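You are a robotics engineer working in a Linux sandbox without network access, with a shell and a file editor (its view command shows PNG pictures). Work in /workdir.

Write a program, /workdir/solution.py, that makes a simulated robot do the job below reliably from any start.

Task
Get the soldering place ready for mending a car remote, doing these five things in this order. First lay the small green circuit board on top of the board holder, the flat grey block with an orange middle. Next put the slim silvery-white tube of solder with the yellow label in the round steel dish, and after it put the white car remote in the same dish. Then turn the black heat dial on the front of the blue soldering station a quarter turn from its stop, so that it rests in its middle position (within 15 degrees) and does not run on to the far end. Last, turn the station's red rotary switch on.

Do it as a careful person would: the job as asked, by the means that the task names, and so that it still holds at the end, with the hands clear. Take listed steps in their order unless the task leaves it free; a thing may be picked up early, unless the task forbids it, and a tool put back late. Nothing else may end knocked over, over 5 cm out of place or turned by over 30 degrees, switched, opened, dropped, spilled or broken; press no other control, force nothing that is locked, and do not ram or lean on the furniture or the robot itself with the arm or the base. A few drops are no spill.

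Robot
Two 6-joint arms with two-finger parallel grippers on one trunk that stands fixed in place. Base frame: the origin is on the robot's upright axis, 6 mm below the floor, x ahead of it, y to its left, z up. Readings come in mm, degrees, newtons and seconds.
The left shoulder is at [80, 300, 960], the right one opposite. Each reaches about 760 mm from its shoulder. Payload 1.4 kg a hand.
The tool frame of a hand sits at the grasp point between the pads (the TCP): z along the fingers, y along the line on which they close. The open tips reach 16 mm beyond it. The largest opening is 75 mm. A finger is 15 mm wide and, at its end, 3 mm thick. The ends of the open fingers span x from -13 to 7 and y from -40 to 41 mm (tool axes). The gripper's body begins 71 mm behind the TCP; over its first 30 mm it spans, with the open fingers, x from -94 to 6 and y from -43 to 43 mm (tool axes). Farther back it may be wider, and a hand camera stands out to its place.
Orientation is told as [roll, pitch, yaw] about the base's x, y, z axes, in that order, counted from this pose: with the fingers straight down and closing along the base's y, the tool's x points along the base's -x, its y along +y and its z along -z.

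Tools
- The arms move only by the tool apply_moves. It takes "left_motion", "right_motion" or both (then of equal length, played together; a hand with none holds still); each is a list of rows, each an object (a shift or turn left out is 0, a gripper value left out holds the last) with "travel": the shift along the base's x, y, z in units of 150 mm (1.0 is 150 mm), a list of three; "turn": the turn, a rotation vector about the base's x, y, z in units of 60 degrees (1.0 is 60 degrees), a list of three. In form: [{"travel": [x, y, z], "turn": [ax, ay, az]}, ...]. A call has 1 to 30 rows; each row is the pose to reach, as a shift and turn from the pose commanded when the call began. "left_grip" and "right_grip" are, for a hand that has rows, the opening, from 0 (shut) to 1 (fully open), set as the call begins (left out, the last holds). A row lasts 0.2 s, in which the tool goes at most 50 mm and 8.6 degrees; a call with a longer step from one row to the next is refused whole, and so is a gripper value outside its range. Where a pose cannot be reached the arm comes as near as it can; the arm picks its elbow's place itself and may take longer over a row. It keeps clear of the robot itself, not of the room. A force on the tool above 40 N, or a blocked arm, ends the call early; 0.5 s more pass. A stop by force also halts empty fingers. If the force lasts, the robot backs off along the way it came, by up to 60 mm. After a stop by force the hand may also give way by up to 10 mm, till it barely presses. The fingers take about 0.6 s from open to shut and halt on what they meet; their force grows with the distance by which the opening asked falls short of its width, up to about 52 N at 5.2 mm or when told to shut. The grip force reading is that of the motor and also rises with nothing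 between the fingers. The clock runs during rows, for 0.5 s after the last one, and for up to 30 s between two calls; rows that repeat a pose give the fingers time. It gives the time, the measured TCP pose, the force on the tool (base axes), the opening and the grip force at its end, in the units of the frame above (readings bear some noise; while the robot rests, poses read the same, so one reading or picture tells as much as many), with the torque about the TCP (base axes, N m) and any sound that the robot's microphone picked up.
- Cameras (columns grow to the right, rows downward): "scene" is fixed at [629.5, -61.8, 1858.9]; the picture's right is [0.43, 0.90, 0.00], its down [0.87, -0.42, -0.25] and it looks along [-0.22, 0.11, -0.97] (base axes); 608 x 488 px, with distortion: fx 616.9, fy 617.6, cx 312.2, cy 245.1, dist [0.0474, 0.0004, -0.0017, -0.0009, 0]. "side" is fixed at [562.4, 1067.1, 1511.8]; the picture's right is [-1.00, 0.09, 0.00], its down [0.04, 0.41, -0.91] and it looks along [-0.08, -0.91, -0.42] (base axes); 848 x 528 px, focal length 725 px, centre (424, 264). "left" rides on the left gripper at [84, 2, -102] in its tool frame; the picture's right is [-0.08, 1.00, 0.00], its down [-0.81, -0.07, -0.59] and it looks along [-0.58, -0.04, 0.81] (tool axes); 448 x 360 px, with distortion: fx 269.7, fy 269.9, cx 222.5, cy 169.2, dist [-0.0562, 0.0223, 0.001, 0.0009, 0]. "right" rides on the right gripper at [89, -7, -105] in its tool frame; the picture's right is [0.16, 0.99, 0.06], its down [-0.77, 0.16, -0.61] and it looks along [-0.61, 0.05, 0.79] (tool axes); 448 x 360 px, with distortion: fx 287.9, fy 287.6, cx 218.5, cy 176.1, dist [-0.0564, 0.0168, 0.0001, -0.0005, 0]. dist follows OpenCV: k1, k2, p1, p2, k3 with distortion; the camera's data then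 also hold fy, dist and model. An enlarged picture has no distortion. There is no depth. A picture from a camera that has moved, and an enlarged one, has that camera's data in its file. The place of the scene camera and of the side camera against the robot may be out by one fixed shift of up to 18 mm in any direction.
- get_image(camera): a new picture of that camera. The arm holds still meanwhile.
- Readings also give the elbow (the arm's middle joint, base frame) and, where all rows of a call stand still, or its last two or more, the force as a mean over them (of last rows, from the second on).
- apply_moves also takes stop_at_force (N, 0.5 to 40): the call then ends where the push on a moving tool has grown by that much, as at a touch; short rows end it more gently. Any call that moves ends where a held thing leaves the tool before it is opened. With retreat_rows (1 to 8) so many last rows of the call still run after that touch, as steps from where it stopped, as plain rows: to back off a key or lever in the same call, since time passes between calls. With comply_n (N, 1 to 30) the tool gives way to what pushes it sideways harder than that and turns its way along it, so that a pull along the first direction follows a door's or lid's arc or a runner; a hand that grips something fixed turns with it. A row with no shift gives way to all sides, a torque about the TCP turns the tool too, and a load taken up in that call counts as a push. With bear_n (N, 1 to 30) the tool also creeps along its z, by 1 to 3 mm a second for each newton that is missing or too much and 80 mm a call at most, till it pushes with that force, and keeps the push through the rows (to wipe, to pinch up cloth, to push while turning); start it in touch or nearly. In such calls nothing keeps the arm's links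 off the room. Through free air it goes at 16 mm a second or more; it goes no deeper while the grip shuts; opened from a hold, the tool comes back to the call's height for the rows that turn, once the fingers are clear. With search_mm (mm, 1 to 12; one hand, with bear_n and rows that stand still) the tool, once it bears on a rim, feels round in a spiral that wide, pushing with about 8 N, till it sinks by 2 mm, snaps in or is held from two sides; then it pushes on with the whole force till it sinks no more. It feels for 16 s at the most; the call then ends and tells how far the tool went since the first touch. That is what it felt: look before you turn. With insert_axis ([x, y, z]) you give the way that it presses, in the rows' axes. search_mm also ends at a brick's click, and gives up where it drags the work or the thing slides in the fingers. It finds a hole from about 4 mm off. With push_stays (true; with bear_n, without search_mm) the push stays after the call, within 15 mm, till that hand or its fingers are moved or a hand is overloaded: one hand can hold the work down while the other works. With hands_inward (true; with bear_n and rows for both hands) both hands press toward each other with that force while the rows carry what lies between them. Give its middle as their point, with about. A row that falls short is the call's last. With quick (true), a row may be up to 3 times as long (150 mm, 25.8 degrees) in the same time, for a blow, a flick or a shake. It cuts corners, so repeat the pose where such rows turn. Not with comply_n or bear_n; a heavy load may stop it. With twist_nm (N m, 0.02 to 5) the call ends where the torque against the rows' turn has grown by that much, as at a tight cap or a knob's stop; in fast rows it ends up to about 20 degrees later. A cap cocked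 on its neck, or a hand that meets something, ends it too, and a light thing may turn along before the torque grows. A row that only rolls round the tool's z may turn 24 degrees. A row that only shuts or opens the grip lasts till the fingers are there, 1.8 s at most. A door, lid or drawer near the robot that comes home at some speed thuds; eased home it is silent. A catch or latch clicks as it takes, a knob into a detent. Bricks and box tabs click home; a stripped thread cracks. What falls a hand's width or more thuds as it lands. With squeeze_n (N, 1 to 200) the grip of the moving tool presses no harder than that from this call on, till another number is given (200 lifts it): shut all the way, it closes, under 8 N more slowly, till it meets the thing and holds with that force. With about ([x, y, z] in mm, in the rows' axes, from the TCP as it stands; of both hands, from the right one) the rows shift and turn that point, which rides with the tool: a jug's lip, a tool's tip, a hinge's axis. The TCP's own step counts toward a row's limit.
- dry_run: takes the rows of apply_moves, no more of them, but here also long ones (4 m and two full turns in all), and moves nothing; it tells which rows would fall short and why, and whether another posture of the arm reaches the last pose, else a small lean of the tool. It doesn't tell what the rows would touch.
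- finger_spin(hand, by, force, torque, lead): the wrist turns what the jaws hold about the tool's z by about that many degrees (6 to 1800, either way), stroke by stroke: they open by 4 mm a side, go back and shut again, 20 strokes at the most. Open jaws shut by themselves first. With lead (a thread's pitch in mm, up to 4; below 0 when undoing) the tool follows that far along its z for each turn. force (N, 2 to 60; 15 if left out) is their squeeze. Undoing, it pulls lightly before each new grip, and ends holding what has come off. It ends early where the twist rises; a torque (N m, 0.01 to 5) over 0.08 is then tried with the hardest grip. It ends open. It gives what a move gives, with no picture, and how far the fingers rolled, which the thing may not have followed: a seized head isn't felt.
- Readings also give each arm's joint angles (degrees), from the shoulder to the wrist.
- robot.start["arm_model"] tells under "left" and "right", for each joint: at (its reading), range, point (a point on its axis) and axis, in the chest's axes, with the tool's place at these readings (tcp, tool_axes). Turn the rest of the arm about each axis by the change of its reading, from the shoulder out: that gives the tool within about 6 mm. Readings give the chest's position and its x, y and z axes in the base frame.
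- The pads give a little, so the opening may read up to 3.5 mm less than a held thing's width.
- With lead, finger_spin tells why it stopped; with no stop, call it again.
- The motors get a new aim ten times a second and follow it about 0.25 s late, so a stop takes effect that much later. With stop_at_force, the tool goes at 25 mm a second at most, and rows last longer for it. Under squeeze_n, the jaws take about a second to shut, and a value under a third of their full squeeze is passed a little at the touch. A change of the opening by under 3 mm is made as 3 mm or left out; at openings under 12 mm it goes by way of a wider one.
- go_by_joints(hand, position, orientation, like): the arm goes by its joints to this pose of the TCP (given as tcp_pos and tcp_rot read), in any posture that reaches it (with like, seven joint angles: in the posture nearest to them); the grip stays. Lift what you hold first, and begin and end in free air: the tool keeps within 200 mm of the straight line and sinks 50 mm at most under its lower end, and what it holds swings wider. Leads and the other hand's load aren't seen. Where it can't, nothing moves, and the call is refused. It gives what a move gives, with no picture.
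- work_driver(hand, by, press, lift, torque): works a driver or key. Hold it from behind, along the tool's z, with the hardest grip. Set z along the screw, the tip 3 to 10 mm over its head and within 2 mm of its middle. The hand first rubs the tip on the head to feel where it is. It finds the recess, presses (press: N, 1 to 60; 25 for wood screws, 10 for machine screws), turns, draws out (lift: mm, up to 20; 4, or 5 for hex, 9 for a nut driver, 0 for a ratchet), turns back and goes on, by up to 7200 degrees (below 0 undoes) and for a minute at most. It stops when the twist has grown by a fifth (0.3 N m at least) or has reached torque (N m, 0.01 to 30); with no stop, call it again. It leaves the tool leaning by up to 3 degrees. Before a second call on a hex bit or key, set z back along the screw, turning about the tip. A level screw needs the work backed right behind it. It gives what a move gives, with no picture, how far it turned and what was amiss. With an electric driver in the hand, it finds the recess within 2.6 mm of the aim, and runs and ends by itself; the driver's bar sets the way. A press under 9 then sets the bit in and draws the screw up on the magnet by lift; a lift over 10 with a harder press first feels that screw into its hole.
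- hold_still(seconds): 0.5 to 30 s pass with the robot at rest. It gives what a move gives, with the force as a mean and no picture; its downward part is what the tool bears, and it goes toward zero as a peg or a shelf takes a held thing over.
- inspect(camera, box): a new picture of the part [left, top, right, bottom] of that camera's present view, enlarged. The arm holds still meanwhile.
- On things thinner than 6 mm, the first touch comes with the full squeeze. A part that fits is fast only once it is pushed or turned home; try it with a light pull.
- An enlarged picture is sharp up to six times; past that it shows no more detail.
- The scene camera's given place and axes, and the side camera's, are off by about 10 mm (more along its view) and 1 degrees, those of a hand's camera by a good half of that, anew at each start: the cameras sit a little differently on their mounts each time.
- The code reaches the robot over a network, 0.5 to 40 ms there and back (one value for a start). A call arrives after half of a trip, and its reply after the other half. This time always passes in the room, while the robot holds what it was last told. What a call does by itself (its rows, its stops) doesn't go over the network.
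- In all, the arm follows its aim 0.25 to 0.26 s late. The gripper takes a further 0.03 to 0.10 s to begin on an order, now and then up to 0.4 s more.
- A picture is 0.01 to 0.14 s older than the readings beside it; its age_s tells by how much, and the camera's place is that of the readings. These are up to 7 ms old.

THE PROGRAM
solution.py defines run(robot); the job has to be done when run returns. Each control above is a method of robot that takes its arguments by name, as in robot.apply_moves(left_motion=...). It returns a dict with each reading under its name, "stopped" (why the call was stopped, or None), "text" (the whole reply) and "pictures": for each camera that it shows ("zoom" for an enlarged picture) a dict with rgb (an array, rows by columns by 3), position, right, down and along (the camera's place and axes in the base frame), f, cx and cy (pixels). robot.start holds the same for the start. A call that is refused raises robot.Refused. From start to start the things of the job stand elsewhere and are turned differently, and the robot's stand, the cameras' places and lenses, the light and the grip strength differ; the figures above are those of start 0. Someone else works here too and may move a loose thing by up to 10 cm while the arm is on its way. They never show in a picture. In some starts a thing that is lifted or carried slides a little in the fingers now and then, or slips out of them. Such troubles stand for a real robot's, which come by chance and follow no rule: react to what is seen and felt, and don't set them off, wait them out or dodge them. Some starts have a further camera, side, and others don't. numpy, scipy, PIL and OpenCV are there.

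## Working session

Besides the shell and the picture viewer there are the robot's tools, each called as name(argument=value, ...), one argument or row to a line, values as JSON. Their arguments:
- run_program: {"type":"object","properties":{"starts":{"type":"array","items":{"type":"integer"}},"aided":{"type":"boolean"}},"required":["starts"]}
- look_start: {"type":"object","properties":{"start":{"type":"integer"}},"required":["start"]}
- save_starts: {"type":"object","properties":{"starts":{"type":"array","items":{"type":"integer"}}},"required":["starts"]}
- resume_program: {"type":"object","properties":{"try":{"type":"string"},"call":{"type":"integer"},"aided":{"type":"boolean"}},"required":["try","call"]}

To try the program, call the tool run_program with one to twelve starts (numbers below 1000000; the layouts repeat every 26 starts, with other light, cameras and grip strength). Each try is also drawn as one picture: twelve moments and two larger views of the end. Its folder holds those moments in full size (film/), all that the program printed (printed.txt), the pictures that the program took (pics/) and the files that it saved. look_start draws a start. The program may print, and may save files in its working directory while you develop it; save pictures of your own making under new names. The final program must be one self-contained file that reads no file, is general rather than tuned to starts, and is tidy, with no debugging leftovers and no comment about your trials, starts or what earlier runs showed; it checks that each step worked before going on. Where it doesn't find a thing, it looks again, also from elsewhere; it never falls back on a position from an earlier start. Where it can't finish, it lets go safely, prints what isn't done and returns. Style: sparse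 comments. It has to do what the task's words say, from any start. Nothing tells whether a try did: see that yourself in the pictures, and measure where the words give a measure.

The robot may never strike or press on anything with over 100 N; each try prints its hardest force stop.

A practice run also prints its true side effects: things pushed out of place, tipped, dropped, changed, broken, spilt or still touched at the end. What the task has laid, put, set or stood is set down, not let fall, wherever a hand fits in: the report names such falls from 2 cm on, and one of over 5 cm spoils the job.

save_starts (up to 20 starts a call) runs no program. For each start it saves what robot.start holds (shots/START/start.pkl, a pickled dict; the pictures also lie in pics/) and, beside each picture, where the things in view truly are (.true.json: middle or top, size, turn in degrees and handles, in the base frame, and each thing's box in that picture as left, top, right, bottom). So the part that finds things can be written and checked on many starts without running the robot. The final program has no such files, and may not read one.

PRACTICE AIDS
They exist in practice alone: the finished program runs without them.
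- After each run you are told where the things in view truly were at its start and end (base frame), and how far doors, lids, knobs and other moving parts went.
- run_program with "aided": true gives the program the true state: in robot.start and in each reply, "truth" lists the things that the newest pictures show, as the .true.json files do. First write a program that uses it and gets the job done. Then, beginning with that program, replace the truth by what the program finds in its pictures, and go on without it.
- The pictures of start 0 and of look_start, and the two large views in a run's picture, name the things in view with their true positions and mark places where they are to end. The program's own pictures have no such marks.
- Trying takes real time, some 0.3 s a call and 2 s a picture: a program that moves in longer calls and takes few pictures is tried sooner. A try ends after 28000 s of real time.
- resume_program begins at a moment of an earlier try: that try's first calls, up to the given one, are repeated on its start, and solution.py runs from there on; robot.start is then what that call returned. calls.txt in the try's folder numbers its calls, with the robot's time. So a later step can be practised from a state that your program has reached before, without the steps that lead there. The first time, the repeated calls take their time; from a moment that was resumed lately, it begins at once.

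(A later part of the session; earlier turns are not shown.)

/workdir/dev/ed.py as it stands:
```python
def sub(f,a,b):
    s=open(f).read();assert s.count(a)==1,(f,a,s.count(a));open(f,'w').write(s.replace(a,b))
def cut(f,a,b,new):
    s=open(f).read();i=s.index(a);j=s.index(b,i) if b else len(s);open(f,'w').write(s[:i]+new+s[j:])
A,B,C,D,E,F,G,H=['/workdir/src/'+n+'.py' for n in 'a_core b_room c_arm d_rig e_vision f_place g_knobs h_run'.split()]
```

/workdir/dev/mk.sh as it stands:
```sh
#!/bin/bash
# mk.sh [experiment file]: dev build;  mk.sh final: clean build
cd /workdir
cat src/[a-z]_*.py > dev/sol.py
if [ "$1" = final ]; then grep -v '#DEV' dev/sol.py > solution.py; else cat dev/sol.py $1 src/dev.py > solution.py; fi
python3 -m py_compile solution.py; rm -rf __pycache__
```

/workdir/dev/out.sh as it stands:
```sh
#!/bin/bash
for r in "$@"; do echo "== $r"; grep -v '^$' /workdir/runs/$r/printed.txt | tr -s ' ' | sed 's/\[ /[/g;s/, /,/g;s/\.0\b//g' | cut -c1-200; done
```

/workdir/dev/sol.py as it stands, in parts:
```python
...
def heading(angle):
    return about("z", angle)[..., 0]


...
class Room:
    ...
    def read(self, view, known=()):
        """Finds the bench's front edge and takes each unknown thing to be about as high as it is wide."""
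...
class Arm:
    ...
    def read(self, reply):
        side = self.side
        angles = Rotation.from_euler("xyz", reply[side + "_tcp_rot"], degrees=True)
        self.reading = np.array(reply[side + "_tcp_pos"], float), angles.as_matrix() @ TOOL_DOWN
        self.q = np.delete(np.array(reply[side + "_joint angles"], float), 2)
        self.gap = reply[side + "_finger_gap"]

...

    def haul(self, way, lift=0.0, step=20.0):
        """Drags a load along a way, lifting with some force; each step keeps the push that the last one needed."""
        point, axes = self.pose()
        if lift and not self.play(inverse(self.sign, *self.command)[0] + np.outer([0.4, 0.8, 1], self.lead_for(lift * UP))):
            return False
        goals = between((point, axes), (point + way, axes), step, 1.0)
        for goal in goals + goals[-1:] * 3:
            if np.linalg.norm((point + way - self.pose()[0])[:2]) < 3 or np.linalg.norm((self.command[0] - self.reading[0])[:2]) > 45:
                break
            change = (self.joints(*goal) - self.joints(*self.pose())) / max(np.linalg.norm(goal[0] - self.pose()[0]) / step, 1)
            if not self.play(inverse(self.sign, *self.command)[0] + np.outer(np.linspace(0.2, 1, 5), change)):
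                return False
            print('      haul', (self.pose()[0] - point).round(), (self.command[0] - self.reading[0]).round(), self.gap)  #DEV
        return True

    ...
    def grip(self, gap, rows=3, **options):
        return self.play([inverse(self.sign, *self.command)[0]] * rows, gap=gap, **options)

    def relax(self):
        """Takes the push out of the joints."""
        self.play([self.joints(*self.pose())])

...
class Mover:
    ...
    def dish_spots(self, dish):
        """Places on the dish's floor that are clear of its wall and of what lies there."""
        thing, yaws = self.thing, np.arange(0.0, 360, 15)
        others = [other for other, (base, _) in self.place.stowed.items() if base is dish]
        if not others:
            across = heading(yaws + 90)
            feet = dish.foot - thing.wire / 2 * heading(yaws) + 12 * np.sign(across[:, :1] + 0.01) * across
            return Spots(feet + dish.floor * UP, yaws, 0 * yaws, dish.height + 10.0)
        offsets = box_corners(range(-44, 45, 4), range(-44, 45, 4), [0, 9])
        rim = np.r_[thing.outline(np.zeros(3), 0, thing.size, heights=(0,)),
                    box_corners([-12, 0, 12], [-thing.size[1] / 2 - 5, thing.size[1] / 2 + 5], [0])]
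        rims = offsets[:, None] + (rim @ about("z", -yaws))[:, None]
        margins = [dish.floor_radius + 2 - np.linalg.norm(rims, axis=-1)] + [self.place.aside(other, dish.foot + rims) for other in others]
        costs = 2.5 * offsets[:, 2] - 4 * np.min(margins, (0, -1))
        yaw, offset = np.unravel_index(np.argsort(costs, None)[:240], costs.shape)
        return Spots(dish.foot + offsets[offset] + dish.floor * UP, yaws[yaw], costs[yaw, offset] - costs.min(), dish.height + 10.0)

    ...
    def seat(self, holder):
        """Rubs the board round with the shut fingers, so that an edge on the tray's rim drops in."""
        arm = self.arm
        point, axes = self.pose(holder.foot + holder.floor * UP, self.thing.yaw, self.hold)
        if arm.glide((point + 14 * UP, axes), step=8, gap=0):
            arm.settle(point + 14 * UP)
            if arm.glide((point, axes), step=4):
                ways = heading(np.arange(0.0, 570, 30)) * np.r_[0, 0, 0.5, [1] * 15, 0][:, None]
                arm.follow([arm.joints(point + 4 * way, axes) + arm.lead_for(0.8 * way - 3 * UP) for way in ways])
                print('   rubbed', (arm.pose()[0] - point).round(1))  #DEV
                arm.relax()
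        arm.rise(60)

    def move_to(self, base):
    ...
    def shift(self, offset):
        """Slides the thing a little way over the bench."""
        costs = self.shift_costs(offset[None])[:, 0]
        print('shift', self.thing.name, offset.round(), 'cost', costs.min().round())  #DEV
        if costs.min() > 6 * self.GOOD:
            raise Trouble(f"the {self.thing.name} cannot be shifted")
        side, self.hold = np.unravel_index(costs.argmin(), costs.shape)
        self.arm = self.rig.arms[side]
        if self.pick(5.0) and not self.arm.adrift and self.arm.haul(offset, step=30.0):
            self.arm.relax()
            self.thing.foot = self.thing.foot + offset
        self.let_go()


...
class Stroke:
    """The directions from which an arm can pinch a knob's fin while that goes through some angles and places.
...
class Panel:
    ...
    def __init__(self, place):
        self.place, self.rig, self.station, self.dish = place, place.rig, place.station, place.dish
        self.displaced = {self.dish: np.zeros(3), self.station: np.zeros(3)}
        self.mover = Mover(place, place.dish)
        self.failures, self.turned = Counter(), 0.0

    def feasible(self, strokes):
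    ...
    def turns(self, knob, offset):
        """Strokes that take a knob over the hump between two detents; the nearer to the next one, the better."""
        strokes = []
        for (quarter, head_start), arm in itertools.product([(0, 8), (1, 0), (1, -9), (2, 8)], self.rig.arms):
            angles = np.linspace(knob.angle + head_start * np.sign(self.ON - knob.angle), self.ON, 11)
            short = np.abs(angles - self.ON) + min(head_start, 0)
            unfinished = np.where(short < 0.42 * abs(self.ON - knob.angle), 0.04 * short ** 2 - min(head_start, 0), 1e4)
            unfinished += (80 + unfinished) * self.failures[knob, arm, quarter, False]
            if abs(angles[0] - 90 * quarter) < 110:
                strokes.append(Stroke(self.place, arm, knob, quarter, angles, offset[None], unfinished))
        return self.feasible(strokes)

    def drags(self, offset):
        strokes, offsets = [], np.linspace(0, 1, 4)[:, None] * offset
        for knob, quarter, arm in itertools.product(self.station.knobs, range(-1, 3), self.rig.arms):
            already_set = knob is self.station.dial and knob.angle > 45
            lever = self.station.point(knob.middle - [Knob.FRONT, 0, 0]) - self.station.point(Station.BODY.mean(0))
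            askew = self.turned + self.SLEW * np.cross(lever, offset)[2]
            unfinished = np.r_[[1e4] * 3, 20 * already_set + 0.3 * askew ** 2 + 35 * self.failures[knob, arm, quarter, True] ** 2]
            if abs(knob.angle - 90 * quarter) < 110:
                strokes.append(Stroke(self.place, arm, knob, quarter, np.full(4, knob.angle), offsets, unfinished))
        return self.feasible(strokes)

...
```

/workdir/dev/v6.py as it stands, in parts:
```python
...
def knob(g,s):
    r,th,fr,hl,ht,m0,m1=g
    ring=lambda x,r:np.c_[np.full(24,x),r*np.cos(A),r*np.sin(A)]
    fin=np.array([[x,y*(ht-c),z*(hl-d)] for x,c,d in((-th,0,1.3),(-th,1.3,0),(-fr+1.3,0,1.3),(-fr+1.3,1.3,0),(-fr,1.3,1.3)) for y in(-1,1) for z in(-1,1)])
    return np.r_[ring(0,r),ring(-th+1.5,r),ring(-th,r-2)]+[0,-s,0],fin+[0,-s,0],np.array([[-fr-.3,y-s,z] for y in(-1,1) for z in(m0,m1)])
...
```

```bash
cd /workdir && sed -n '/^class Knob/,$p' src/e_vision.py && dev/out.sh 025_start174 | sed -n '/checkpoint 3/,$p' | cut -c1-170
```

```text
class Knob:
    """A disc with a fin and a white mark. Axes: x into the panel, y to the left, z up; angles run clockwise."""

    DISC, FRONT = 9.0, 24.0

    def __init__(self, name, aside, radius, fin, mark, travel):
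        self.name, self.middle, self.angle, self.travel = name, np.array([0.0, aside, 0.0]), 0.0, travel
        self.thickness, self.length = fin
        ring = about("x", np.arange(0.0, 360, 15))[..., 2]
        self.disc = np.concatenate([(radius - cut) * ring - [out, 0, 0] for out, cut in ((0, 0), (self.DISC - 1, 0), (self.DISC, 1))])
        self.fin = np.concatenate([box_corners([-out], *np.outer(np.array(fin) / 2 - cut, [-1, 1]))
                                   for out, cut in ((self.DISC, 0.3), (self.FRONT - 1.3, 0.3), (self.FRONT, 1.3))])
        self.mark = box_corners([-self.FRONT - 0.3], [-1, 1], mark)

    def pixels(self, view, origin, yaw, angle):
        return [view.project(origin + (self.middle + part @ about("x", angle).T) @ about("z", yaw).T)
                for part in (self.disc, self.fin, self.mark)]

    def votes(self, view, evidence, origin, yaw, angle):
        *body, mark = self.pixels(view, origin, yaw, angle)
        return evidence[self].within(*body) + 8 * evidence["marks"].within(mark)


class Station:
    """The soldering station; its origin lies where the dial's axis meets the front panel."""

    name, hollow, KNOB_HEIGHT = "soldering station", False, 30.0
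    BODY = np.r_[box_corners([0, 120], [-80, 22], [-24, 74]), box_corners([6, 114], [-86, 28], [-24, 74]),
                 box_corners([6, 114], [-80, 22], [80])]

    def __init__(self):
        self.dial = Knob("heat dial", 0.0, 11.7, (7.3, 22.0), (2, 10), 180.0)
        self.switch = Knob("red switch", -58.0, 15.3, (8.0, 30.0), (3, 13), 90.0)
        self.knobs = [self.dial, self.switch]
        self.origin, self.yaw = None, 0.0

    def point(self, local):
        return self.origin + np.asarray(local, float) @ about("z", self.yaw).T

    def hull(self):
        return self.point(box_corners([-Knob.FRONT, 120], [-87, 29], [-self.KNOB_HEIGHT, 80]))

    def spot(self, view, level):
        """Finds the station by a red patch beside a blue one; False if there is none."""
        corner = np.r_[GrainMap.CORNER, level + self.KNOB_HEIGHT]
        colours = np.dstack([is_red(view.tone), is_blue(view.tone)]).astype(np.float32)
        votes, inside = view.plan(colours, corner, GrainMap.SHAPE, 1.0)
        score = blur(inside & (votes[..., 0] > 0), 10) * np.minimum(blur(inside & (votes[..., 1] > 0), 30), 0.05) / 0.05
        if score.max() < 0.25:
            return False
        self.origin = corner + np.r_[np.unravel_index(score.argmax(), score.shape), 0] + [10, 0, 0] - self.switch.middle
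        self.place(view)
        return True

    def evidence(self, view):
        tone, shown = view.tone, 1.0 - view.hidden
        logs, blue = np.log(blur(view.rgb, 0.7) + 4), is_blue(tone)
        logs -= np.median(logs[blue >= min(blue.max(), 0.5)], 0)
        black = ramp(-blue, (0.27 - tone[..., 1] - tone[..., 2]) / 0.08, (-0.15 - logs[..., 2]) / 0.2)
        scale = view.lens[0, 0] / np.linalg.norm(self.origin - view.place)
        marks = ramp((cv2.morphologyEx(logs.mean(2), cv2.MORPH_TOPHAT, disc(2.2 * scale)) - 0.5) / 0.2)
        votes = {self.dial: black, self.switch: is_red(tone), "marks": marks, "body": np.maximum(blue, 0) - view.wood}
        return {part: Evidence(vote * shown) for part, vote in votes.items()}

    def place(self, view):
        """Fits the heading by the whole body and then the place by the knobs, in a view from above."""
        evidence, switch = self.evidence(view), self.point(self.switch.middle)

        def unpack(values):
            return switch + np.r_[values[:2], 0] - about("z", values[2]) @ self.switch.middle, values[2]

        def knobs(values):
            return sum(weight * evidence[knob].within(*knob.pixels(view, *unpack(values), knob.angle)[:2])
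                       for knob, weight in zip(self.knobs, (0.2, 1)))

        def whole(values):
            origin, yaw = unpack(values)
            return knobs(values) + 0.3 * evidence["body"].within(view.project(origin + self.BODY @ about("z", yaw).T))

        best = climb(whole, max(box_corners([-6, 0, 6], [-6, 0, 6], range(-40, 41, 5)), key=whole), [2, 2, 2])
        best[:2] = climb(lambda values: knobs(np.r_[values, best[2]]), best[:2], [1, 1])
        self.origin, self.yaw = unpack(best)

    def sight(self, view, knob, reach, anew):
        """Fits a knob in a near view. Gives how far off it seems, mostly along the panel, and its angle; or None."""
        evidence, shown = self.evidence(view), Evidence(1.0 - view.hidden)
        ray = (self.point(knob.middle) - view.place) @ about("z", self.yaw)
        across = np.linalg.svd([ray * [4, 1, 1]])[2][1:]

        def unpack(values):
            return self.point(values[:2] @ across), self.yaw, values[2]

        def score(values):
            return knob.votes(view, evidence, *unpack(values))

        steps = np.arange(-reach, reach + 1, 2.0)
        angles = np.arange(0, knob.travel + 1, 45) if anew else [knob.angle]
        starts = [max(box_corners(steps, steps, [angle]), key=score) for angle in angles]
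        best = max((climb(score, start, [1, 1, 10]) for start in starts), key=score)
        *body, mark = knob.pixels(view, *unpack(best))
        shares = evidence[knob].within(*body) / (shown.within(*body) + 50), evidence["marks"].within(mark) / (hull_area(mark) + 1)
        print('   sight', knob.name, ((unpack(best)[0] - self.origin)).round(1), best[2].round(), np.round(shares, 2))  #DEV
        angle = best[2] if anew and shares[1] > 0.1 else knob.angle
        if shares[0] < 0.3 or abs(wrap(best[2] - angle, 180)) > 15 or np.abs(best[:2]).max() > 1.25 * reach:
            return None
        return unpack(best)[0] - self.origin, angle

checkpoint 3 129
 displaced [0. 0.] [-1. 0.] [762. 239. 943.] 8 [(0,[777,221,931],5),(0,[783,164,931],5)]
room 289 [50. 87. 0.] [0. 0. 0.]
shift steel dish [50. 87. 0.] cost 3
 confirm steel dish 0.92 [0.9 -1.7 0. ] 0
 shut 2.5 [2.9 -1.3 1.6]
 haul [4. 16. 1.] [9. 4. 9.] 2.5
 haul [20. 37. 0.] [11. 7. 9.] 2.5
 haul [36. 63. -1.] [11. 7. 10.] 2.5
 haul [51. 87. -1.] [9. 8. 12.] 2.5
 fit steel dish 0.95 [655.39 351.74 912.67] 0 [150. 150.] [-1.5 -5.5 0. ]
 displaced [49. 81.] [-1. 0.] [762. 239. 943.] 8 [(0,[777,221,931],5),(0,[783,164,931],5)]
room 128 [0. 0. 0.] [0. 0. 0.]
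 stroke left heat dial 28 [(-10,34),(-10,33),(-5,31),(0,28),(5,25),(10,24),(15,22),(15,21),(15,19),(15,18),(15,18)]
 sight heat dial [-0.1 3. 2.4] 1 [0.66 0.84]
 sight heat dial [-0. 0.4 -0.9] 1 [0.76 0.76]
 settle [0.5 2.5 3.9]
 at [-0.5 3.2 -0.1] j3 32.9
 pinched 0 [1.8 2.3 0.1]
 sight heat dial [0.1 -0.1 1.2] 1 [0.73 0.83]
 displaced [49. 81.] [-1. 0.] [763. 239. 943.] 8 [(0,[777,221,931],5),(0,[783,164,931],5)]
room 208 [0. 0. 0.] [0. 0. 0.]
 stroke left heat dial 108 [(-10,34),(-10,33),(-5,31),(0,28),(5,25),(10,24),(15,22),(15,21),(15,21),(15,19),(15,18)]
 sight heat dial [-0. 2.2 2.5] 1 [0.66 0.86]
 sight heat dial [-0. 0.6 -1.1] 1 [0.78 0.77]
 at [-0.5 2.9 -0.1] j3 34
 pinched 0 [6. 3.1 2.2]
 sight heat dial [0.1 -0.3 1.3] 1 [0.77 0.82]
 displaced [49. 81.] [-1. 0.] [763. 239. 943.] 8 [(0,[777,221,931],5),(0,[783,164,931],5)]
room 288 [0. 0. 0.] [0. 0. 0.]
 stroke left heat dial 188 [(-10,34),(-10,33),(-5,31),(0,28),(5,25),(10,24),(15,22),(15,21),(15,21),(15,19),(15,18)]
 sight heat dial [0. 1.2 1.7] 1 [0.66 0.88]
 sight heat dial [-0. 0.7 -0.5] 1 [0.78 0.78]
 settle [-0.2 2. 4.2]
 at [-0.7 2. 0.4] j3 31.4
 pinched 0 [3.3 4.3 1. ]
 sight heat dial [0.1 -0.6 1.2] 1 [0.77 0.82]
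 displaced [49. 81.] [-1. 0.] [762. 239. 943.] 8 [(0,[777,221,931],5),(0,[783,163,931],5)]
room 334 [0. 0. 0.] [-89. -16. -0.]
 stroke left heat dial 67 [(-5,34),(-5,34),(-5,34),(-5,34)]
 sight heat dial [0.1 0.7 2.8] 0 [0.69 0.86]
 sight heat dial [-0.1 0.6 -0.8] 1 [0.84 0.76]
 at [-1.3 1.2 -0.6] j3 29.5
 pinched 0 [-0.1 5.1 -0.9]
 sight heat dial [0.3 -2.3 1.1] 1 [0.75 0.85]
 displaced [49. 81.] [-1. 0.] [763. 239. 943.] 8 [(0.2,[777,221,931],5),(0,[783,163,931],5)]
room 351 [40. 69. 0.] [0. 0. 0.]
shift steel dish [40. 69. 0.] cost 36
 confirm steel dish 0.82 [0.5 -1.4 0. ] 0
 shut 4 [2. 1.5 -0.4]
 haul [8. 14. 7.] [6. 9. 3.] 3.8
 haul [24. 32. 4.] [4. 16. 0.] 3.8
 haul [38. 56. 3.] [2. 20. -2.] 3.8
 haul [42. 65. 3.] [-0. 25. -5.] 3.8
 haul [43. 71. 2.] [-4. 23. -7.] 3.8
 haul [42. 71. 2.] [-6. 21. -9.] 3.8
 fit steel dish 0.98 [702.01 414.37 912.67] 0 [150. 150.] [6.6 -6.4 0. ]
 displaced [95. 144.] [-1. 0.] [763. 239. 943.] 8 [(0.2,[777,221,931],5),(0,[783,163,931],5)]
room 186 [0. 0. 0.] [0. 0. 0.]
 stroke left heat dial ends 92 [(0,15),(0,15),(0,18),(0,21),(0,24),(0,27),(0,30),(0,33)]
 sight heat dial [1.1 -3.9 -0.1] 0 [0.77 0.77]
 sight heat dial [0.1 -0.5 -0.7] -0 [0.75 0.8 ]
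 sight heat dial [-0.7 2.3 -0.1] -0 [0.78 0.06]
 at [0.7 0.3 0. ] j3 83.2
 pinched 26.5 [0.6 -1.1 0.3]
 worked 25.6 [2.9 1.2 1.3] [0.6 -0.7 -1. ]
 !! 281 heard: click
 sight heat dial [0.3 -0.3 4.1] 90 [0.71 0.83]
 displaced [95. 144.] [-0. -1.] [763. 237. 943.] 9 [(90.6,[778,219,931],6),(0,[784,162,931],6)]
checkpoint 4 290
 displaced [95. 144.] [-1. -1.] [763. 237. 943.] 9 [(90.6,[778,219,931],6),(0,[784,162,931],6)]
room 95 [0. 0. 0.] [0. 0. 0.]
 stroke left red switch ends 95 [(-5,18),(-5,16),(-5,18),(-5,21),(-5,24),(-5,27),(-5,30)]
 sight red switch [1.1 -4.7 -1.7] -0 [0.92 0.92]
 sight red switch [0.1 -0.6 -1.1] -0 [0.92 0.92]
 sight red switch [-0.6 2. -0. ] 0 [0.9 0.91]
 at [1.2 1.2 0.3] j3 76.1
 pinched 33.4 [1.1 0.5 0.4]
 worked 32.5 [0.1 2.1 -0.6] [0.1 -0.2 -0.1]
 !! 310 heard: click
 sight red switch [-0. 0.7 2.1] 90 [0.87 0.94]
 displaced [95. 144.] [-0. -1.] [763. 237. 943.] 9 [(90.5,[778,219,931],6),(90,[784,162,931],6)]
checkpoint 5 320
shift steel dish [-95. -144. 0.] cost 22
 confirm steel dish 0.82 [10. -1.3 0. ] 0
 settle [1.4 0.3 4.4]
 shut 3.4 [0.4 2.6 -0.7]
 haul [-10. -14. -2.] [-6. -10. 1.] 3.4
 haul [-26. -36. -2.] [-6. -13. 3.] 3.4
 haul [-42. -63. -1.] [-6. -12. 3.] 3.4
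 haul [-59. -89. -0.] [-5. -10. 3.] 3.4
 haul [-75. -113. -1.] [-6. -11. 3.] 3.4
 haul [-91. -140. 0.] [-7. -8. 3.] 3.4
 haul [-95. -144. -1.] [-8. -7. 3.] 3.4
 displaced [1. 1.] [-0. -1.] [763. 237. 943.] 9 [(90.5,[778,219,931],6),(90,[784,162,931],6)]
checkpoint 6 345
cpu 109
```

```bash
cd /workdir && cat > /tmp/ed1.py <<'EOF'
exec(open('dev/ed.py').read())
sub(G,"""        self.failures, self.turned = Counter(), 0.0
""","""        self.failures, self.depths, self.turned = Counter(), Counter(), 0.0

    def stroke(self, arm, knob, quarter, angles, offsets, unfinished):
        return Stroke(self.place, arm, knob, quarter, angles, offsets + self.depths[arm] * heading(self.station.yaw), unfinished)
""")
sub(G,"strokes.append(Stroke(self.place, arm, knob, quarter, angles, offset[None], unfinished))","strokes.append(self.stroke(arm, knob, quarter, angles, offset[None], unfinished))")
sub(G,"strokes.append(Stroke(self.place, arm, knob, quarter, np.full(4, knob.angle), offsets, unfinished))","strokes.append(self.stroke(arm, knob, quarter, np.full(4, knob.angle), offsets, unfinished))")
sub(G,"""        arm.relax()
        arm.grip(stroke.opening + 4)
""","""        if arm.gap < stroke.span - 5:  # shut on nothing: reach deeper next time
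            self.depths[arm] = min(self.depths[arm] + 3, 6)
        arm.relax()
        arm.grip(stroke.opening + 4)
""")
sub(C,"def haul(self, way, lift=0.0, step=20.0):","def haul(self, way, lift=0.0, step=20.0, rows=5):")
sub(C,"np.outer(np.linspace(0.2, 1, 5), change)","np.outer(np.arange(1, rows + 1) / rows, change)")
sub(F,"self.arm.haul(offset, step=30.0)","self.arm.haul(offset, step=30.0, rows=15)")
s=open(F).read(); assert s.count('dish.height + 10.0')==2; open(F,'w').write(s.replace('dish.height + 10.0','dish.height + 2.0'))
EOF
python3 /tmp/ed1.py; sed -n '/^class Thing/,/^class Knob/p' src/e_vision.py
```

```text
class Thing:
    """A loose thing as an upright rounded box whose coloured part reaches from low to high above its foot."""

    name, usual_size, corner, low, high, height = "", (0, 0), 0, 0, 0, 0
    hollow, grey, wire = False, True, 0.0

    def __init__(self):
        self.size, self.foot, self.yaw = np.array(self.usual_size, float), None, 0.0

    def colour(self, tone):
        return is_white(tone)

    def core(self, tone):
        return self.colour(tone)

    def outline(self, foot, yaw, size, margin=0.0, heights=None):
        arc = heading(np.linspace(0, 90, 9 if self.corner > 20 else 4) + np.arange(0, 360, 90)[:, None])
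        radius = min(self.corner, size.min() / 2)
        ring = (np.sign(arc.mean(1, keepdims=True)) * np.r_[size / 2 - radius, 0] + (radius + margin) * arc).reshape(-1, 3)
        return foot + np.concatenate([ring + z * UP for z in heights or (self.low, self.high)]) @ about("z", yaw).T

    def hull(self):
        return self.outline(self.foot, self.yaw, self.size, heights=(0, self.height))

    def holds(self):
        """Tool poses in the thing's own frame that pinch it from above, with widths and a cost."""
        turned, lean, bank = box_corners(self.turns, range(-30, 49, 6), self.banks).T
        axes, widths = hand_axes(turned, lean, 0 * lean, bank), np.where(turned % 180 == 0, self.size[1], self.size[0])
        x, y, z = axes[:, 2].T
        tip_height = self.tip_height + np.maximum(7 * x, -6 * x) + (widths / 2 + 3) * np.abs(y)
        pad = self.height / 2 * UP + np.clip(60 * x / self.height, -4.5, 4.5)[:, None] * axes[..., 0]
        points = pad + ((tip_height - pad[:, 2]) / z - TIP)[:, None] * axes[..., 2]
        return points, axes, widths, 0.25 * np.abs(lean) + 0.04 * bank ** 2 + np.abs(bank) + 20 * (turned % 180 > 0)

    def candidates(self, view, level):
        """Places and headings of patches that have this thing's colour and size."""
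        corner = np.r_[GrainMap.CORNER, level + self.high]
        votes, inside = view.plan(np.where(view.hidden, -1, self.core(view.tone)).astype(np.float32), corner, GrainMap.SHAPE, 1.0)
        mask = morph(ndimage.binary_fill_holes(morph(inside & (votes > 0), cv2.MORPH_CLOSE, 3)), cv2.MORPH_OPEN, 3)
        for contour in cv2.findContours(mask.astype(np.uint8), cv2.RETR_EXTERNAL, cv2.CHAIN_APPROX_NONE)[0]:
            middle, size, yaw = cv2.minAreaRect(contour[..., ::-1].copy())
            if np.all(np.abs(np.sort(size)[::-1] - self.usual_size) < 7 + 0.17 * np.array(self.usual_size)):
                yield np.r_[corner[:2] + middle, level], yaw + 90 * (size[1] > size[0])

    def fit(self, view, foot, yaw, sized=False):
        """Fits the silhouette near a guess; gives how well it stands out (up to 1), foot, heading and size."""
        votes, shown = self.colour(view.tone), 1.0 - view.hidden
        holes, _ = ndimage.label((votes <= 0) & ~view.hidden)
        small = np.bincount(holes.ravel()) < 0.5 * hull_area(view.project(self.outline(foot, yaw, self.size)))
        votes = np.where((holes > 0) & small[holes] & ~morph(view.wood, cv2.MORPH_OPEN, 4), 1, votes)
        evidence, agree, seen = Evidence(votes * shown), Evidence((votes > 0) * shown), Evidence(shown)
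        alike = Evidence(((votes > 0) | (is_blue(view.tone) > 0)) * shown)

        def unpack(values):
            return foot + np.r_[values[:2], 0], yaw + values[2], np.abs(self.size + values[3:]) if sized else self.size

        best = unpack(climb(lambda values: evidence.within(view.project(self.outline(*unpack(values)))),
                            np.zeros(3 + 2 * sized), [3, 3, 4] + [2, 2] * sized))
        inner, outer = view.project(self.outline(*best)), view.project(self.outline(*best, margin=7))
        if seen.within(inner) < 0.3 * hull_area(inner) + 1 or np.any(np.abs(best[2] / self.usual_size - 1) > 0.3):
            return Fit(0.0, *best)
        around = (alike.within(outer) - alike.within(inner)) / (seen.within(outer) - seen.within(inner) + 1)
        return Fit(agree.within(inner) / seen.within(inner) - 0.5 * around, *best)

    def search(self, view, level):
        return [self.fit(view, *candidate) for candidate in self.candidates(view, level)]

    def adopt(self, *fits):
        """Takes the best of some fits as where the thing is; False if none is good."""
        best = max(fits, key=lambda fit: fit.quality, default=None)
        if best is None or best.quality < 0.85 or self.foot is not None and np.linalg.norm(best.foot - self.foot) > 4: print('   fit', self.name, *[np.round(v, 2) for v in best or ()], best and self.foot is not None and (best.foot - self.foot).round(1))  #DEV
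        if best is None or best.quality < 0.68:
            return False
        self.foot, self.yaw, self.size = best.foot, self.yaw + wrap(best.yaw - self.yaw, 180), best.size
        return True


class Board(Thing):
    name, usual_size, corner, low, high, height = "circuit board", (44, 26), 5, 0, 1.8, 3
    grey, turns, banks, tip_height, press = False, [0, 90, 180, 270], [0], 0.0, 3.5

    def colour(self, tone):
        return is_green(tone)


class Holder(Thing):
    """Found by its orange tray."""

    name, usual_size, corner, low, high, height = "board holder", (56, 39), 1, 14, 22, 24
    grey, laden, floor = False, False, 19.0

    def colour(self, tone):
        return np.maximum(is_orange(tone), is_green(tone)) if self.laden else is_orange(tone)

    def hull(self):
        return self.outline(self.foot, self.yaw, self.size * [1.82, 2.12], heights=(0, self.height))


class Tube(Thing):
    """Its heading points to the end from which the solder wire sticks out."""

    name, usual_size, corner, low, high, height = "solder tube", (80, 16), 3, 1, 15, 16
    turns, banks, tip_height, press, wire = [0, 180], range(-32, 33, 8), 1.5, 1.0, 35.0

    def colour(self, tone):
        return np.maximum(is_white(tone), is_yellow(tone))

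    def core(self, tone):
        return np.maximum(is_bright(tone), is_yellow(tone))

    def hull(self):
        return np.r_[super().hull(), [self.foot + (self.size[0] / 2 + self.wire) * heading(self.yaw)]]

    def face_wire(self, view):
        logs = np.log(blur(view.rgb, 0.6) + 4)
        along, across = np.meshgrid(np.arange(6, self.wire - 5), np.arange(-5, 5.1, 0.25), indexing="ij")
        strip = np.dstack([along + self.size[0] / 2, across, 0 * along + self.height / 2])
        ridges = []
        for yaw in (self.yaw, self.yaw + 180):
            pixels = view.project(self.foot + strip @ about("z", yaw).T).astype(np.float32)
            profile = np.median(cv2.remap(logs, pixels, None, cv2.INTER_LINEAR), 0)
            ridge = profile[6:-6] - (profile[:-12] + profile[12:]) / 2
            ridges.append(np.max(np.abs(ridge.mean(1)) + 2 * (ridge[:, 2] - ridge[:, 0])
                                 - np.abs(profile[:-12] - profile[12:]).max(1)))
        self.yaw += 180 * (ridges[1] > ridges[0])
        if max(ridges) < 3 * min(ridges) + 0.1: print('   wire', np.round(ridges, 2), round(wrap(self.yaw)))  #DEV


class Remote(Thing):
    name, usual_size, corner, low, high, height = "car remote", (65, 34), 12, 2, 12, 14
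    turns, banks, tip_height, press = [0, 180], [-6, 0, 6], 1.0, 0.5

    def core(self, tone):
        return is_bright(tone)


class Dish(Thing):
    name, usual_size, corner, low, high, height = "steel dish", (150, 150), 90, 43, 43, 46
    hollow, floor, floor_radius, slope, press = True, 14.0, 62.0, 15.0, 0.0

    def colour(self, tone):
        return is_grey(tone)

    def fit(self, view, foot, yaw, sized=False):
        return super().fit(view, foot, yaw)._replace(yaw=0.0)

    def holds(self):
        side, around, lean = box_corners([-1, 1], range(0, 360, 15), range(-24, 43, 6)).T
        axes = hand_axes(around - 90 * side, lean, 0 * lean, -side * self.slope)
        wall = (self.size[0] / 2 - 3) * heading(around) + (self.high - 6) * UP
        return wall - 10 * axes[..., 2], axes, 0 * lean + 4.0, 0.5 * np.abs(lean)

    def candidates(self, view, level):
        corner, shape = np.r_[GrainMap.CORNER, level + self.high], tuple(n // 3 for n in GrainMap.SHAPE)
        steel = np.where(view.hidden, 0.5, (is_grey(view.tone) > 0) * np.clip(2 * view.tone[..., 0] + 2, 0, 1))
        steel, inside = view.plan(blur(steel, 1.5), corner, shape, 3.0)
        radius = 3 * np.hypot(*np.mgrid[-32:33, -32:33]) - self.size[0] / 2
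        middle, ring = radius < -4, (radius > 5) & (radius < 20)
        score = cv2.filter2D(np.where(inside, steel, 0.5), -1, middle / middle.sum() - ring / ring.sum())
        if score.max() > 0.4:
            yield np.r_[corner[:2] + 3 * np.array(np.unravel_index(score.argmax(), shape)), level], 0.0

    def content(self, view, thing):
        """Fits a thing inside the dish by its four edges, as its colour does not stand out there."""
        grid = np.insert(np.moveaxis(np.mgrid[-80:81, -80:81], 0, -1), 2, 0, -1)
        light = np.log(blur(view.rgb, 1.2).mean(2) + 8)
        (length, width), fits = np.round(thing.size).astype(int), []
        for yaw in np.arange(0.0, 180, 3):
            feet = self.foot + self.floor * UP + grid @ about("z", yaw).T
            image = cv2.remap(light, view.project(feet + 0.6 * thing.height * UP).astype(np.float32), None, cv2.INTER_LINEAR)
            along, across = np.abs(np.gradient(blur(image, 0.6)))
            ends = cv2.blur(cv2.dilate(np.clip(25 * (along - across), 0, 1), np.ones((5, 1))), (width // 2, 1))
            sides = cv2.blur(cv2.dilate(np.clip(25 * (across - along), 0, 1), np.ones((1, 3))), (1, length - 2 * thing.corner))
            edges = [np.roll(ends, k * (length // 2), 0) for k in (-1, 1)] + [np.roll(sides, k * (width // 2), 1) for k in (-1, 1)]
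            score = blur((np.min(edges, 0) + np.mean(edges, 0)) / 2, 0.7) * (np.linalg.norm(grid, axis=-1) < 50)
            fits.append(Fit(score.max(), feet.reshape(-1, 3)[score.argmax()], yaw, thing.size))
        return max(fits, key=lambda fit: fit.quality)


class Knob:
```

```bash
cd /workdir && sed -i 's/dish.height + 2.0/dish.height + 1.0/' src/f_place.py && dev/mk.sh && cd dev && time python3 smoke.py 4 2>&1 | tail -15 | cut -c1-160
```

```text
   displaced [-113.   65.] [0. 0.] [742.  25. 934.] -1 []
room 83.0 [0. 0. 0.] [0. 0. 0.]
   stroke right red switch ends 83.0 [(0, 16), (0, 16), (0, 15), (0, 15), (0, 16), (5, 19), (5, 22)]
   at [-0.  0.  0.] j3 42.8505196707048
   pinched 30.0 [-0.  0.  0.]
   worked 25.500000000000004 [0. 0. 0.] [ 0. -0. -0.]
   displaced [-113.   65.] [0. 0.] [742.  25. 934.] -1 []
shift steel dish [113. -65.   0.] cost 0.0
   shut 4.0 [0. 0. 0.]
      haul [ 23. -13.   0.] [ 0. -0.  0.] 4.0
      haul [ 45. -26.   0.] [ 0. -0.  0.] 4.0
      haul [ 68. -39.   0.] [ 0. -0.  0.] 4.0
      haul [ 90. -52.   0.] [ 0. -0.  0.] 4.0
      haul [113. -65.   0.] [ 0. -0.  0.] 4.0
   displaced [0. 0.] [0. 0.] [742.  25. 934.] -1 []
real	0m21.149s
user	0m21.096s
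sys	0m0.189s
```

```bash
cd /workdir && cat src/a_core.py && sed -n '1,/^class Thing/p' src/e_vision.py
```

```text
"""Gets the soldering place ready: board on holder, solder and remote in dish, dial to middle, switch on.

Lengths are in mm and angles in degrees. Arms and cameras are first calibrated against each other by
matching the bench's wood grain between their pictures; all later work is done in that common frame.
"""
import itertools
from collections import Counter, namedtuple

import cv2
import numpy as np
from scipy import ndimage
from scipy.optimize import least_squares, minimize
from scipy.spatial.transform import Rotation

SIDES = {"left": 1, "right": -1}
UP = np.array([0.0, 0.0, 1.0])
TOOL_DOWN = np.diag([-1.0, 1.0, -1.0])
UPPER_ARM, FOREARM, WRIST, HAND, FINGER_OFFSET, ELBOW_BEND = 264.0, 252.2, 74.0, 166.3, 44.0, 13.76
JOINT_LOW = np.array([-148.0, -88, 2, -88, 2, -118])
JOINT_HIGH = np.array([173.0, 118, 175, 88, 178, 118])
JOINT_LAG = np.array([0.17, 0.7, 0.42, 0.42, 0.22, 0.22])
JOINT_SLACK = np.array([0.05, 0.08, 0.08, 0.1, 0.1, 0.2])
JOINT_EASE = np.array([0.1, 0.12, 0.25, 0.45, 0.6, 0.0])
JOINT_STIFFNESS = np.array([80.0, 80, 80, 10, 10, 10])
SHOULDER_UP = np.array([0.0, -1, 0, 0, 0, 0])
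PARKED = np.array([-52.0, -7, 95, 76, 90, 0])
FULL_GAP, TIP = 75.0, 16.0
BENCH_GUESS = 900.0
WOOD_TINT = np.array([0.0, 0.145, 0.215])


class Trouble(Exception):
    """A step cannot be finished."""


# ---------------------------------------------------------------- geometry

def turn(vector):
    return Rotation.from_rotvec(np.array(vector, float), degrees=True).as_matrix()


def about(axis, angle):
    c, s = np.cos(np.radians(angle)), np.sin(np.radians(angle))
    k = "xyz".index(axis)
    i, j = (k + 1) % 3, (k + 2) % 3
    m = np.zeros(np.shape(angle) + (3, 3))
    m[..., k, k], m[..., i, i], m[..., j, j], m[..., i, j], m[..., j, i] = 1, c, c, -s, s
    return m


def turn_between(start, end):
    return Rotation.from_matrix(end @ start.T).as_rotvec(degrees=True)


def unit(vectors):
    return vectors / np.linalg.norm(vectors, axis=-1, keepdims=True)


def heading(angle):
    return about("z", angle)[..., 0]


def bearing(vector):
    return np.degrees(np.arctan2(vector[1], vector[0]))


def wrap(angle, period=360.0):
    return (angle + period / 2) % period - period / 2


def hand_axes(head, lean, roll=0.0, bank=0.0):
    """Tool axes with the fingers leaning from straight down toward the heading."""
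    return about("z", head) @ about("x", bank) @ about("y", -lean) @ TOOL_DOWN @ about("z", roll)


def arm_base(sign):
    return np.array([60.0, 300.0 * sign, 960.0])


def forward(sign, q):
    axes = about("z", -sign * q[..., 0])
    point = arm_base(sign) + 20 * axes[..., 0]
    for angle, length in ((q[..., 1], UPPER_ARM), (q[..., 2] - ELBOW_BEND, FOREARM), (q[..., 3] + ELBOW_BEND, WRIST)):
        axes = axes @ about("y", angle)
        point = point + length * axes[..., 2]
    axes = axes @ about("x", -sign * (q[..., 4] - 90)) @ about("z", -sign * q[..., 5])
    return point + axes @ [FINGER_OFFSET, 0, HAND], axes


def inverse(sign, point, axes):
    """Joint angles of one or many tool poses, and the reach that is left over."""
    x, z = axes[..., 0], axes[..., 2]
    wrist = point - FINGER_OFFSET * x - HAND * z - arm_base(sign)
    head = np.arctan2(wrist[..., 1], wrist[..., 0])
    c, s = np.cos(head), np.sin(head)
    pitch = np.arctan2(z[..., 0] * c + z[..., 1] * s, z[..., 2])
    out = np.hypot(wrist[..., 0], wrist[..., 1]) - 20 - WRIST * np.sin(pitch)
    up = wrist[..., 2] - WRIST * np.cos(pitch)
    span = np.hypot(out, up)
    bend = np.arccos(np.clip((span ** 2 - UPPER_ARM ** 2 - FOREARM ** 2) / (2 * UPPER_ARM * FOREARM), -1, 0.998))
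    shoulder = np.arctan2(out, up) - np.arctan2(FOREARM * np.sin(bend), UPPER_ARM + FOREARM * np.cos(bend))
    level = np.stack([np.cos(pitch) * c, np.cos(pitch) * s, -np.sin(pitch)], -1)
    roll = np.arctan2(np.sum(np.cross(level, x) * z, -1), np.sum(level * x, -1))
    swing = np.arcsin(np.clip(z[..., 1] * c - z[..., 0] * s, -1, 1))
    q = np.stack([-sign * head, shoulder, bend, wrap(pitch - shoulder - bend, 2 * np.pi), sign * swing, -sign * roll], -1)
    return np.degrees(q) + [0, 0, ELBOW_BEND, -ELBOW_BEND, 90, 0], UPPER_ARM + FOREARM - span


def joint_error(fit, q):
    """True minus read joint angles: fixed offsets, and sag that grows with the lever of the arm's weight."""
    wrist = 0.12 * np.sin(np.radians(q[..., 1] + q[..., 2] + q[..., 3]))
    elbow = wrist + 0.48 * np.sin(np.radians(q[..., 1] + q[..., 2] - ELBOW_BEND))
    shoulder = elbow + 0.78 * np.sin(np.radians(q[..., 1]))
    none = np.zeros_like(wrist)
    return fit[:6] + np.stack([none, fit[6] * shoulder, fit[7] * elbow, fit[8] * wrist, none, none], -1)


def true_pose(sign, fit, q, point, axes):
    read_point, read_axes = forward(sign, q)
    real_point, real_axes = forward(sign, q + joint_error(fit, q))
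    return point + real_point - read_point, real_axes @ read_axes.T @ axes


def between(start, end, step, angle):
    shift, twist = end[0] - start[0], turn_between(start[1], end[1])
    count = int(max(np.linalg.norm(shift) / step, np.linalg.norm(twist) / angle)) + 1
    return [(start[0] + shift * k / count, turn(twist * k / count) @ start[1]) for k in range(1, count)] + [end]


def box_corners(*spans):
    return np.array(list(itertools.product(*spans)), float)


# ---------------------------------------------------------------- pictures

class View:
    """An undistorted picture and its camera; axes holds right, down and along as columns."""

    def __init__(self, picture, enlarged=False):
        self.lens = np.array([[picture["f"], 0, picture["cx"]],
                              [0, picture.get("fy", picture["f"]), picture["cy"]], [0, 0, 1.0]])
        self.rgb = np.ascontiguousarray(picture["rgb"], np.uint8)
        self.size = np.array(self.rgb.shape[1::-1])
        if picture.get("dist") is not None:
            maps = cv2.initUndistortRectifyMap(self.lens, np.array(picture["dist"], float), None, self.lens,
                                               tuple(self.size), cv2.CV_32FC1)
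            self.rgb = cv2.remap(self.rgb, *maps, cv2.INTER_LINEAR, borderMode=cv2.BORDER_REPLICATE)
        self.enlarged, self.hidden = enlarged, np.zeros(self.rgb.shape[:2], bool)
        self.tone = self.wood = None
        self.place = np.array(picture["position"], float)
        self.axes = Rotation.from_matrix(np.c_[picture["right"], picture["down"], picture["along"]]).as_matrix()

    def moved(self, change):
        view = object.__new__(View)
        view.__dict__.update(self.__dict__, place=self.place + change[:3], axes=turn(change[3:6]) @ self.axes)
        return view

    def project(self, points):
        seen = (points - self.place) @ self.axes @ self.lens.T
        return seen[..., :2] / np.maximum(seen[..., 2:], 1e-3)

    def shows(self, points, border=2):
        pixels = self.project(points)
        return np.all((pixels > border) & (pixels < self.size - 1 - border), -1)

    def rays(self, pixels):
        return np.insert(np.asarray(pixels, float), 2, 1, -1) @ np.linalg.inv(self.lens).T @ self.axes.T

    def pixels(self):
        return np.dstack(np.meshgrid(*map(np.arange, self.size)))

    def steep(self):
        return unit(self.rays(self.pixels()))[..., 2] < -0.28

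    def on_level(self, pixels, height):
        rays = self.rays(pixels)
        return self.place + rays * (height - self.place[2]) / rays[..., 2:]

    def plan(self, image, corner, shape, cell):
        """The image laid onto a level plane (rows along x, columns along y), and where it reaches."""
        warp = self.lens @ self.axes.T @ np.c_[[0, cell, 0], [cell, 0, 0], corner - self.place]
        flags = cv2.INTER_LINEAR | cv2.WARP_INVERSE_MAP
        inside = cv2.warpPerspective(np.full(image.shape[:2], 255, np.uint8), warp, shape[::-1], flags=flags) == 255
        ahead = warp[2, 0] * np.arange(shape[1]) + warp[2, 1] * np.arange(shape[0])[:, None] + warp[2, 2] > 0
        return cv2.warpPerspective(image, warp, shape[::-1], flags=flags), inside & ahead


def blur(image, sigma):
    return cv2.GaussianBlur(image.astype(np.float32), (0, 0), sigma)


def disc(radius):
    size = 2 * max(int(round(radius)), 1) + 1
    return cv2.getStructuringElement(cv2.MORPH_ELLIPSE, (size, size))


def morph(mask, operation, radius):
    return cv2.morphologyEx(mask.astype(np.uint8), operation, disc(radius)) > 0


def largest(mask):
    parts, _ = ndimage.label(mask)
    return parts == np.bincount(parts.ravel(), mask.ravel()).argmax()


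def tones(rgb, sigma=1.0):
    """Log brightness, log red over green and log green over blue."""
    logs = np.log(blur(rgb, sigma) + 4)
    return np.dstack([logs.mean(2), logs[..., 0] - logs[..., 1], logs[..., 1] - logs[..., 2]])


def wood_mask(tone, wood):
    off = tone - wood
    return (np.hypot(off[..., 1], off[..., 2]) < 0.14) & (off[..., 0] > -0.8) & (off[..., 0] < 0.45)


def grain(brightness, mask, fine, coarse):
    """Band-passed texture of even contrast within the mask."""
    weight = mask.astype(np.float32)

    def smooth(image, sigma):
        return blur(image * weight, sigma) / np.maximum(blur(weight, sigma), 1e-3)

    band = smooth(brightness, fine) - smooth(brightness, coarse)
    band -= smooth(band, coarse)
    return weight * band / np.sqrt(smooth(band * band, 2 * coarse) + 0.004 ** 2)


class GrainMap:
    """The bench's wood grain as the scene camera sees it; places a hand camera by matching its picture."""

    CORNER, SHAPE, PATCH = np.array([280.0, -600.0]), (640, 1120), 360

    def __init__(self, views, height):
        self.height = height
        middle = np.zeros(self.SHAPE, bool)
        middle[180:460, 200:950] = True
        self.texture, count = np.zeros(self.SHAPE + (2,), np.float32), np.zeros(self.SHAPE, np.float32)
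        plans = [view.plan(tones(view.rgb), np.r_[self.CORNER, height], self.SHAPE, 1.0) for view in views]
        self.wood = np.median(np.concatenate([tone[inside & middle] for tone, inside in plans]), 0)
        for tone, inside in plans:
            mask = morph(morph(inside & wood_mask(tone, self.wood), cv2.MORPH_CLOSE, 1), cv2.MORPH_ERODE, 3)
            self.texture += np.dstack([grain(tone[..., 0], mask, 2.3, 8), grain(tone[..., 0], mask, 1.0, 5)])
            count += mask
        self.texture = np.dstack([self.texture / np.maximum(count, 1)[..., None], count > 0]).astype(np.float32)

    def cut(self, corner, count, cell):
        start = corner[:2] - self.CORNER
        return cv2.warpAffine(self.texture, np.array([[cell, 0, start[1]], [0, cell, start[0]]]), (count, count),
                              flags=cv2.INTER_LINEAR | cv2.WARP_INVERSE_MAP)

    def wood_in(self, view, tone):
        """The wood's tone in a hand camera's view."""
        pixels = view.pixels()[view.steep()]
        spots = (view.on_level(pixels, self.height)[:, :2] - self.CORNER).T
        samples = tone[view.steep()][ndimage.map_coordinates(self.texture[..., 2], spots, order=0) > 0]
        if len(samples) < 3000:
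            return self.wood
        warmth = samples[:, 1] + samples[:, 2]
        return np.median(samples[warmth > np.percentile(warmth, 80) - 0.17], 0)

    def balance(self, view):
        """Gives the view its wood mask, and tones without colour cast and told against the wood nearby."""
        tone = tones(view.rgb)
        wood = self.wood if view.enlarged else self.wood_in(view, tone)
        view.wood = morph(wood_mask(tone, wood), cv2.MORPH_CLOSE, 1)
        mask = morph(view.wood, cv2.MORPH_ERODE, 3)
        tone = tone - wood
        tone[..., 0] -= blur(tone[..., 0] * mask, 25) / (blur(mask, 25) + 0.01)
        view.tone = tone + WOOD_TINT * np.clip((wood[1] + wood[2]) / WOOD_TINT.sum(), 1, 2) ** 0.5
        return view

    def locate(self, view, wide):
        """The view at its true place and bench points that it matched, or None."""
        mask = morph(view.wood & view.steep() & ~view.hidden, cv2.MORPH_ERODE, 3)
        image = np.dstack([tones(view.rgb, 0.6)[..., 0], mask]).astype(np.float32)
        corner = np.r_[view.place[:2] + 160 * heading(bearing(view.axes[:, 2]))[:2] - self.PATCH / 2, self.height]
        found = [self.align(view, image, corner, guess, 0) for guess in self.guesses(view, image, corner, wide)]
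        best = max(found, key=lambda f: f[1] * np.sqrt(len(f[2])))
        change, likeness, points = self.align(view, image, corner, best[0], 1)
        self.last = best[1], likeness, len(points)  #DEV
        if best[1] < 0.55 or likeness < 0.4 or len(points) < 2500:
            return None
        return view.moved(change), points[np.random.default_rng(0).choice(len(points), 24)]

    def guesses(self, view, image, corner, wide):
        count, reach = self.PATCH // 3, 22 if wide else 5
        texture = self.cut(corner - 3 * reach, count + 2 * reach, 3.0)[..., 0].copy()
        angles = np.arange(-7.5, 8, 2.5) if wide else [-1.5, 0, 1.5]
        found = []
        for change in itertools.product([0.0], [0.0], [-18, -6, 6, 18] if wide else [0], angles, angles, angles):
            change = np.array(change)
            if np.linalg.norm(change[3:]) > 9.5:
                continue
            seen, inside = view.moved(change).plan(image, corner, (count, count), 3.0)
            inside &= seen[..., 1] > 0.99
            score = cv2.matchTemplate(texture, grain(seen[..., 0], inside, 0.8, 8 / 3), cv2.TM_CCORR)
            change[:2] = 3 * (np.array(np.unravel_index(score.argmax(), score.shape)) - reach)
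            found.append((score.max() / np.sqrt(inside.sum() + 100), change))
        return [change for _, change in sorted(found, key=lambda f: -f[0])[:8 if wide else 3]]

    def align(self, view, image, corner, change, level):
        cell, fine, coarse = ((3.0, 2.4, 8), (1.5, 1.3, 5))[level]
        count = int(self.PATCH / cell)
        known = self.cut(corner, count, cell)
        prior = np.diag([0.025] * 3 + [0.25] * 3)
        for _ in range(15):
            moved = view.moved(change)
            seen, mask = moved.plan(image, corner, (count, count), cell)
            mask &= (seen[..., 1] > 0.99) & (known[..., 2] > 0.99)
            seen = grain(seen[..., 0], mask, fine / cell, coarse / cell)
            mask = morph(mask, cv2.MORPH_ERODE, 1)
            points = corner + cell * np.insert(np.argwhere(mask), 2, 0, 1)
            if len(points) * cell ** 2 < 2000:
                return change, 0.0, points
            slope = np.dstack(np.gradient((seen + known[..., level]) / 2, cell))[mask]
            ray = points - moved.place
            slope = np.c_[slope, -np.sum(slope * ray[:, :2], 1) / ray[:, 2]]
            jacobian = np.c_[slope, np.radians(np.cross(ray, slope))]
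            error = (seen - known[..., level])[mask]
            weighted = jacobian.T / (1 + error ** 2)
            change = change + 1.4 * np.linalg.solve(weighted @ jacobian + prior, weighted @ error - prior @ change)
        return change, np.corrcoef(seen[mask], known[..., level][mask])[0, 1], points


# ---------------------------------------------------------------- finding things

def ramp(*values):
    """Soft 'and' of conditions, each given as a signed margin: from -1 (no) to 1 (yes)."""
    return np.clip(np.minimum.reduce(values), -1, 1)


def is_green(tone):
    return ramp((-tone[..., 1] - 0.18) / 0.12, (tone[..., 2] - 0.05) / 0.08)


def is_orange(tone):
    return ramp((tone[..., 1] - 0.3) / 0.08, (tone[..., 2] - 0.27) / 0.1)


def is_red(tone):
    return ramp((tone[..., 1] - 0.5) / 0.15, (tone[..., 1] - tone[..., 2] - 0.45) / 0.15)


def is_blue(tone):
    return ramp((-tone[..., 1] - tone[..., 2] - 0.25) / 0.1, (-tone[..., 2] - 0.03) / 0.05)


def is_yellow(tone):
    return ramp((tone[..., 2] - tone[..., 1] - 0.22) / 0.07, (tone[..., 0] + 0.25) / 0.15, (0.2 - np.abs(tone[..., 1])) / 0.07)


def is_grey(tone):
    return ramp((0.21 - np.abs(tone[..., 1] + tone[..., 2])) / 0.07, (0.25 - np.abs(tone[..., 1])) / 0.07)


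def is_white(tone):
    grey = ramp(is_grey(tone), (tone[..., 0] + 0.4) / 0.15)
    return np.where(grey > 0, grey * np.clip(0.35 + 2 * tone[..., 0], 0.35, 1), grey)


def is_bright(tone):
    return ramp(is_grey(tone) + 0.5, (tone[..., 0] - 0.22) / 0.1)


class Evidence:
    """Per-pixel votes for a colour, summed quickly within outlines."""

    def __init__(self, votes):
        self.sums = np.cumsum(np.pad(votes, ((0, 0), (1, 1))), 1)

    def spans(self, pixels, rows):
        start = cv2.convexHull(pixels.astype(np.float32))[:, 0]
        edge = np.roll(start, 1, 0) - start
        share = (rows[:, None] - start[:, 1]) / (edge[:, 1] + 1e-6)
        crossing, hit = start[:, 0] + share * edge[:, 0], (share >= 0) & (share <= 1)
        return np.where(hit, crossing, 1e9).min(1), np.where(hit, crossing, -1e9).max(1)

    def total(self, rows, left, right):
        ends = np.clip(np.array([left, np.maximum(left, right)]) + 0.5, 0, self.sums.shape[1] - 2)
        whole, part = ends.astype(int), ends % 1
        sums = self.sums[rows, whole] * (1 - part) + self.sums[rows, whole + 1] * part
        return float(np.sum(sums[1] - sums[0]))

    def within(self, first, second=None):
        """The votes in the convex hull of some pixels, or in the union of two such hulls."""
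        heights = first[:, 1] if second is None else np.r_[first[:, 1], second[:, 1]]
        rows = np.arange(max(int(heights.min()), 0), min(int(heights.max()) + 1, len(self.sums)))
        one = self.spans(first, rows)
        if second is None:
            return self.total(rows, *one)
        two = self.spans(second, rows)
        both = np.maximum(one[0], two[0]), np.minimum(one[1], two[1])
        return self.total(rows, *one) + self.total(rows, *two) - self.total(rows, *both)


def hull_area(pixels):
    return cv2.contourArea(cv2.convexHull(pixels.astype(np.float32)))


def climb(score, start, steps):
    for scale in (1.0, 0.4):
        options = {"initial_simplex": np.r_[[start], start + scale * np.diag(steps)], "xatol": 0.05, "fatol": np.inf}
        start = minimize(lambda values: -score(values), start, method="Nelder-Mead", options=options).x
    return start


Fit = namedtuple("Fit", "quality foot yaw size")


class Thing:
```

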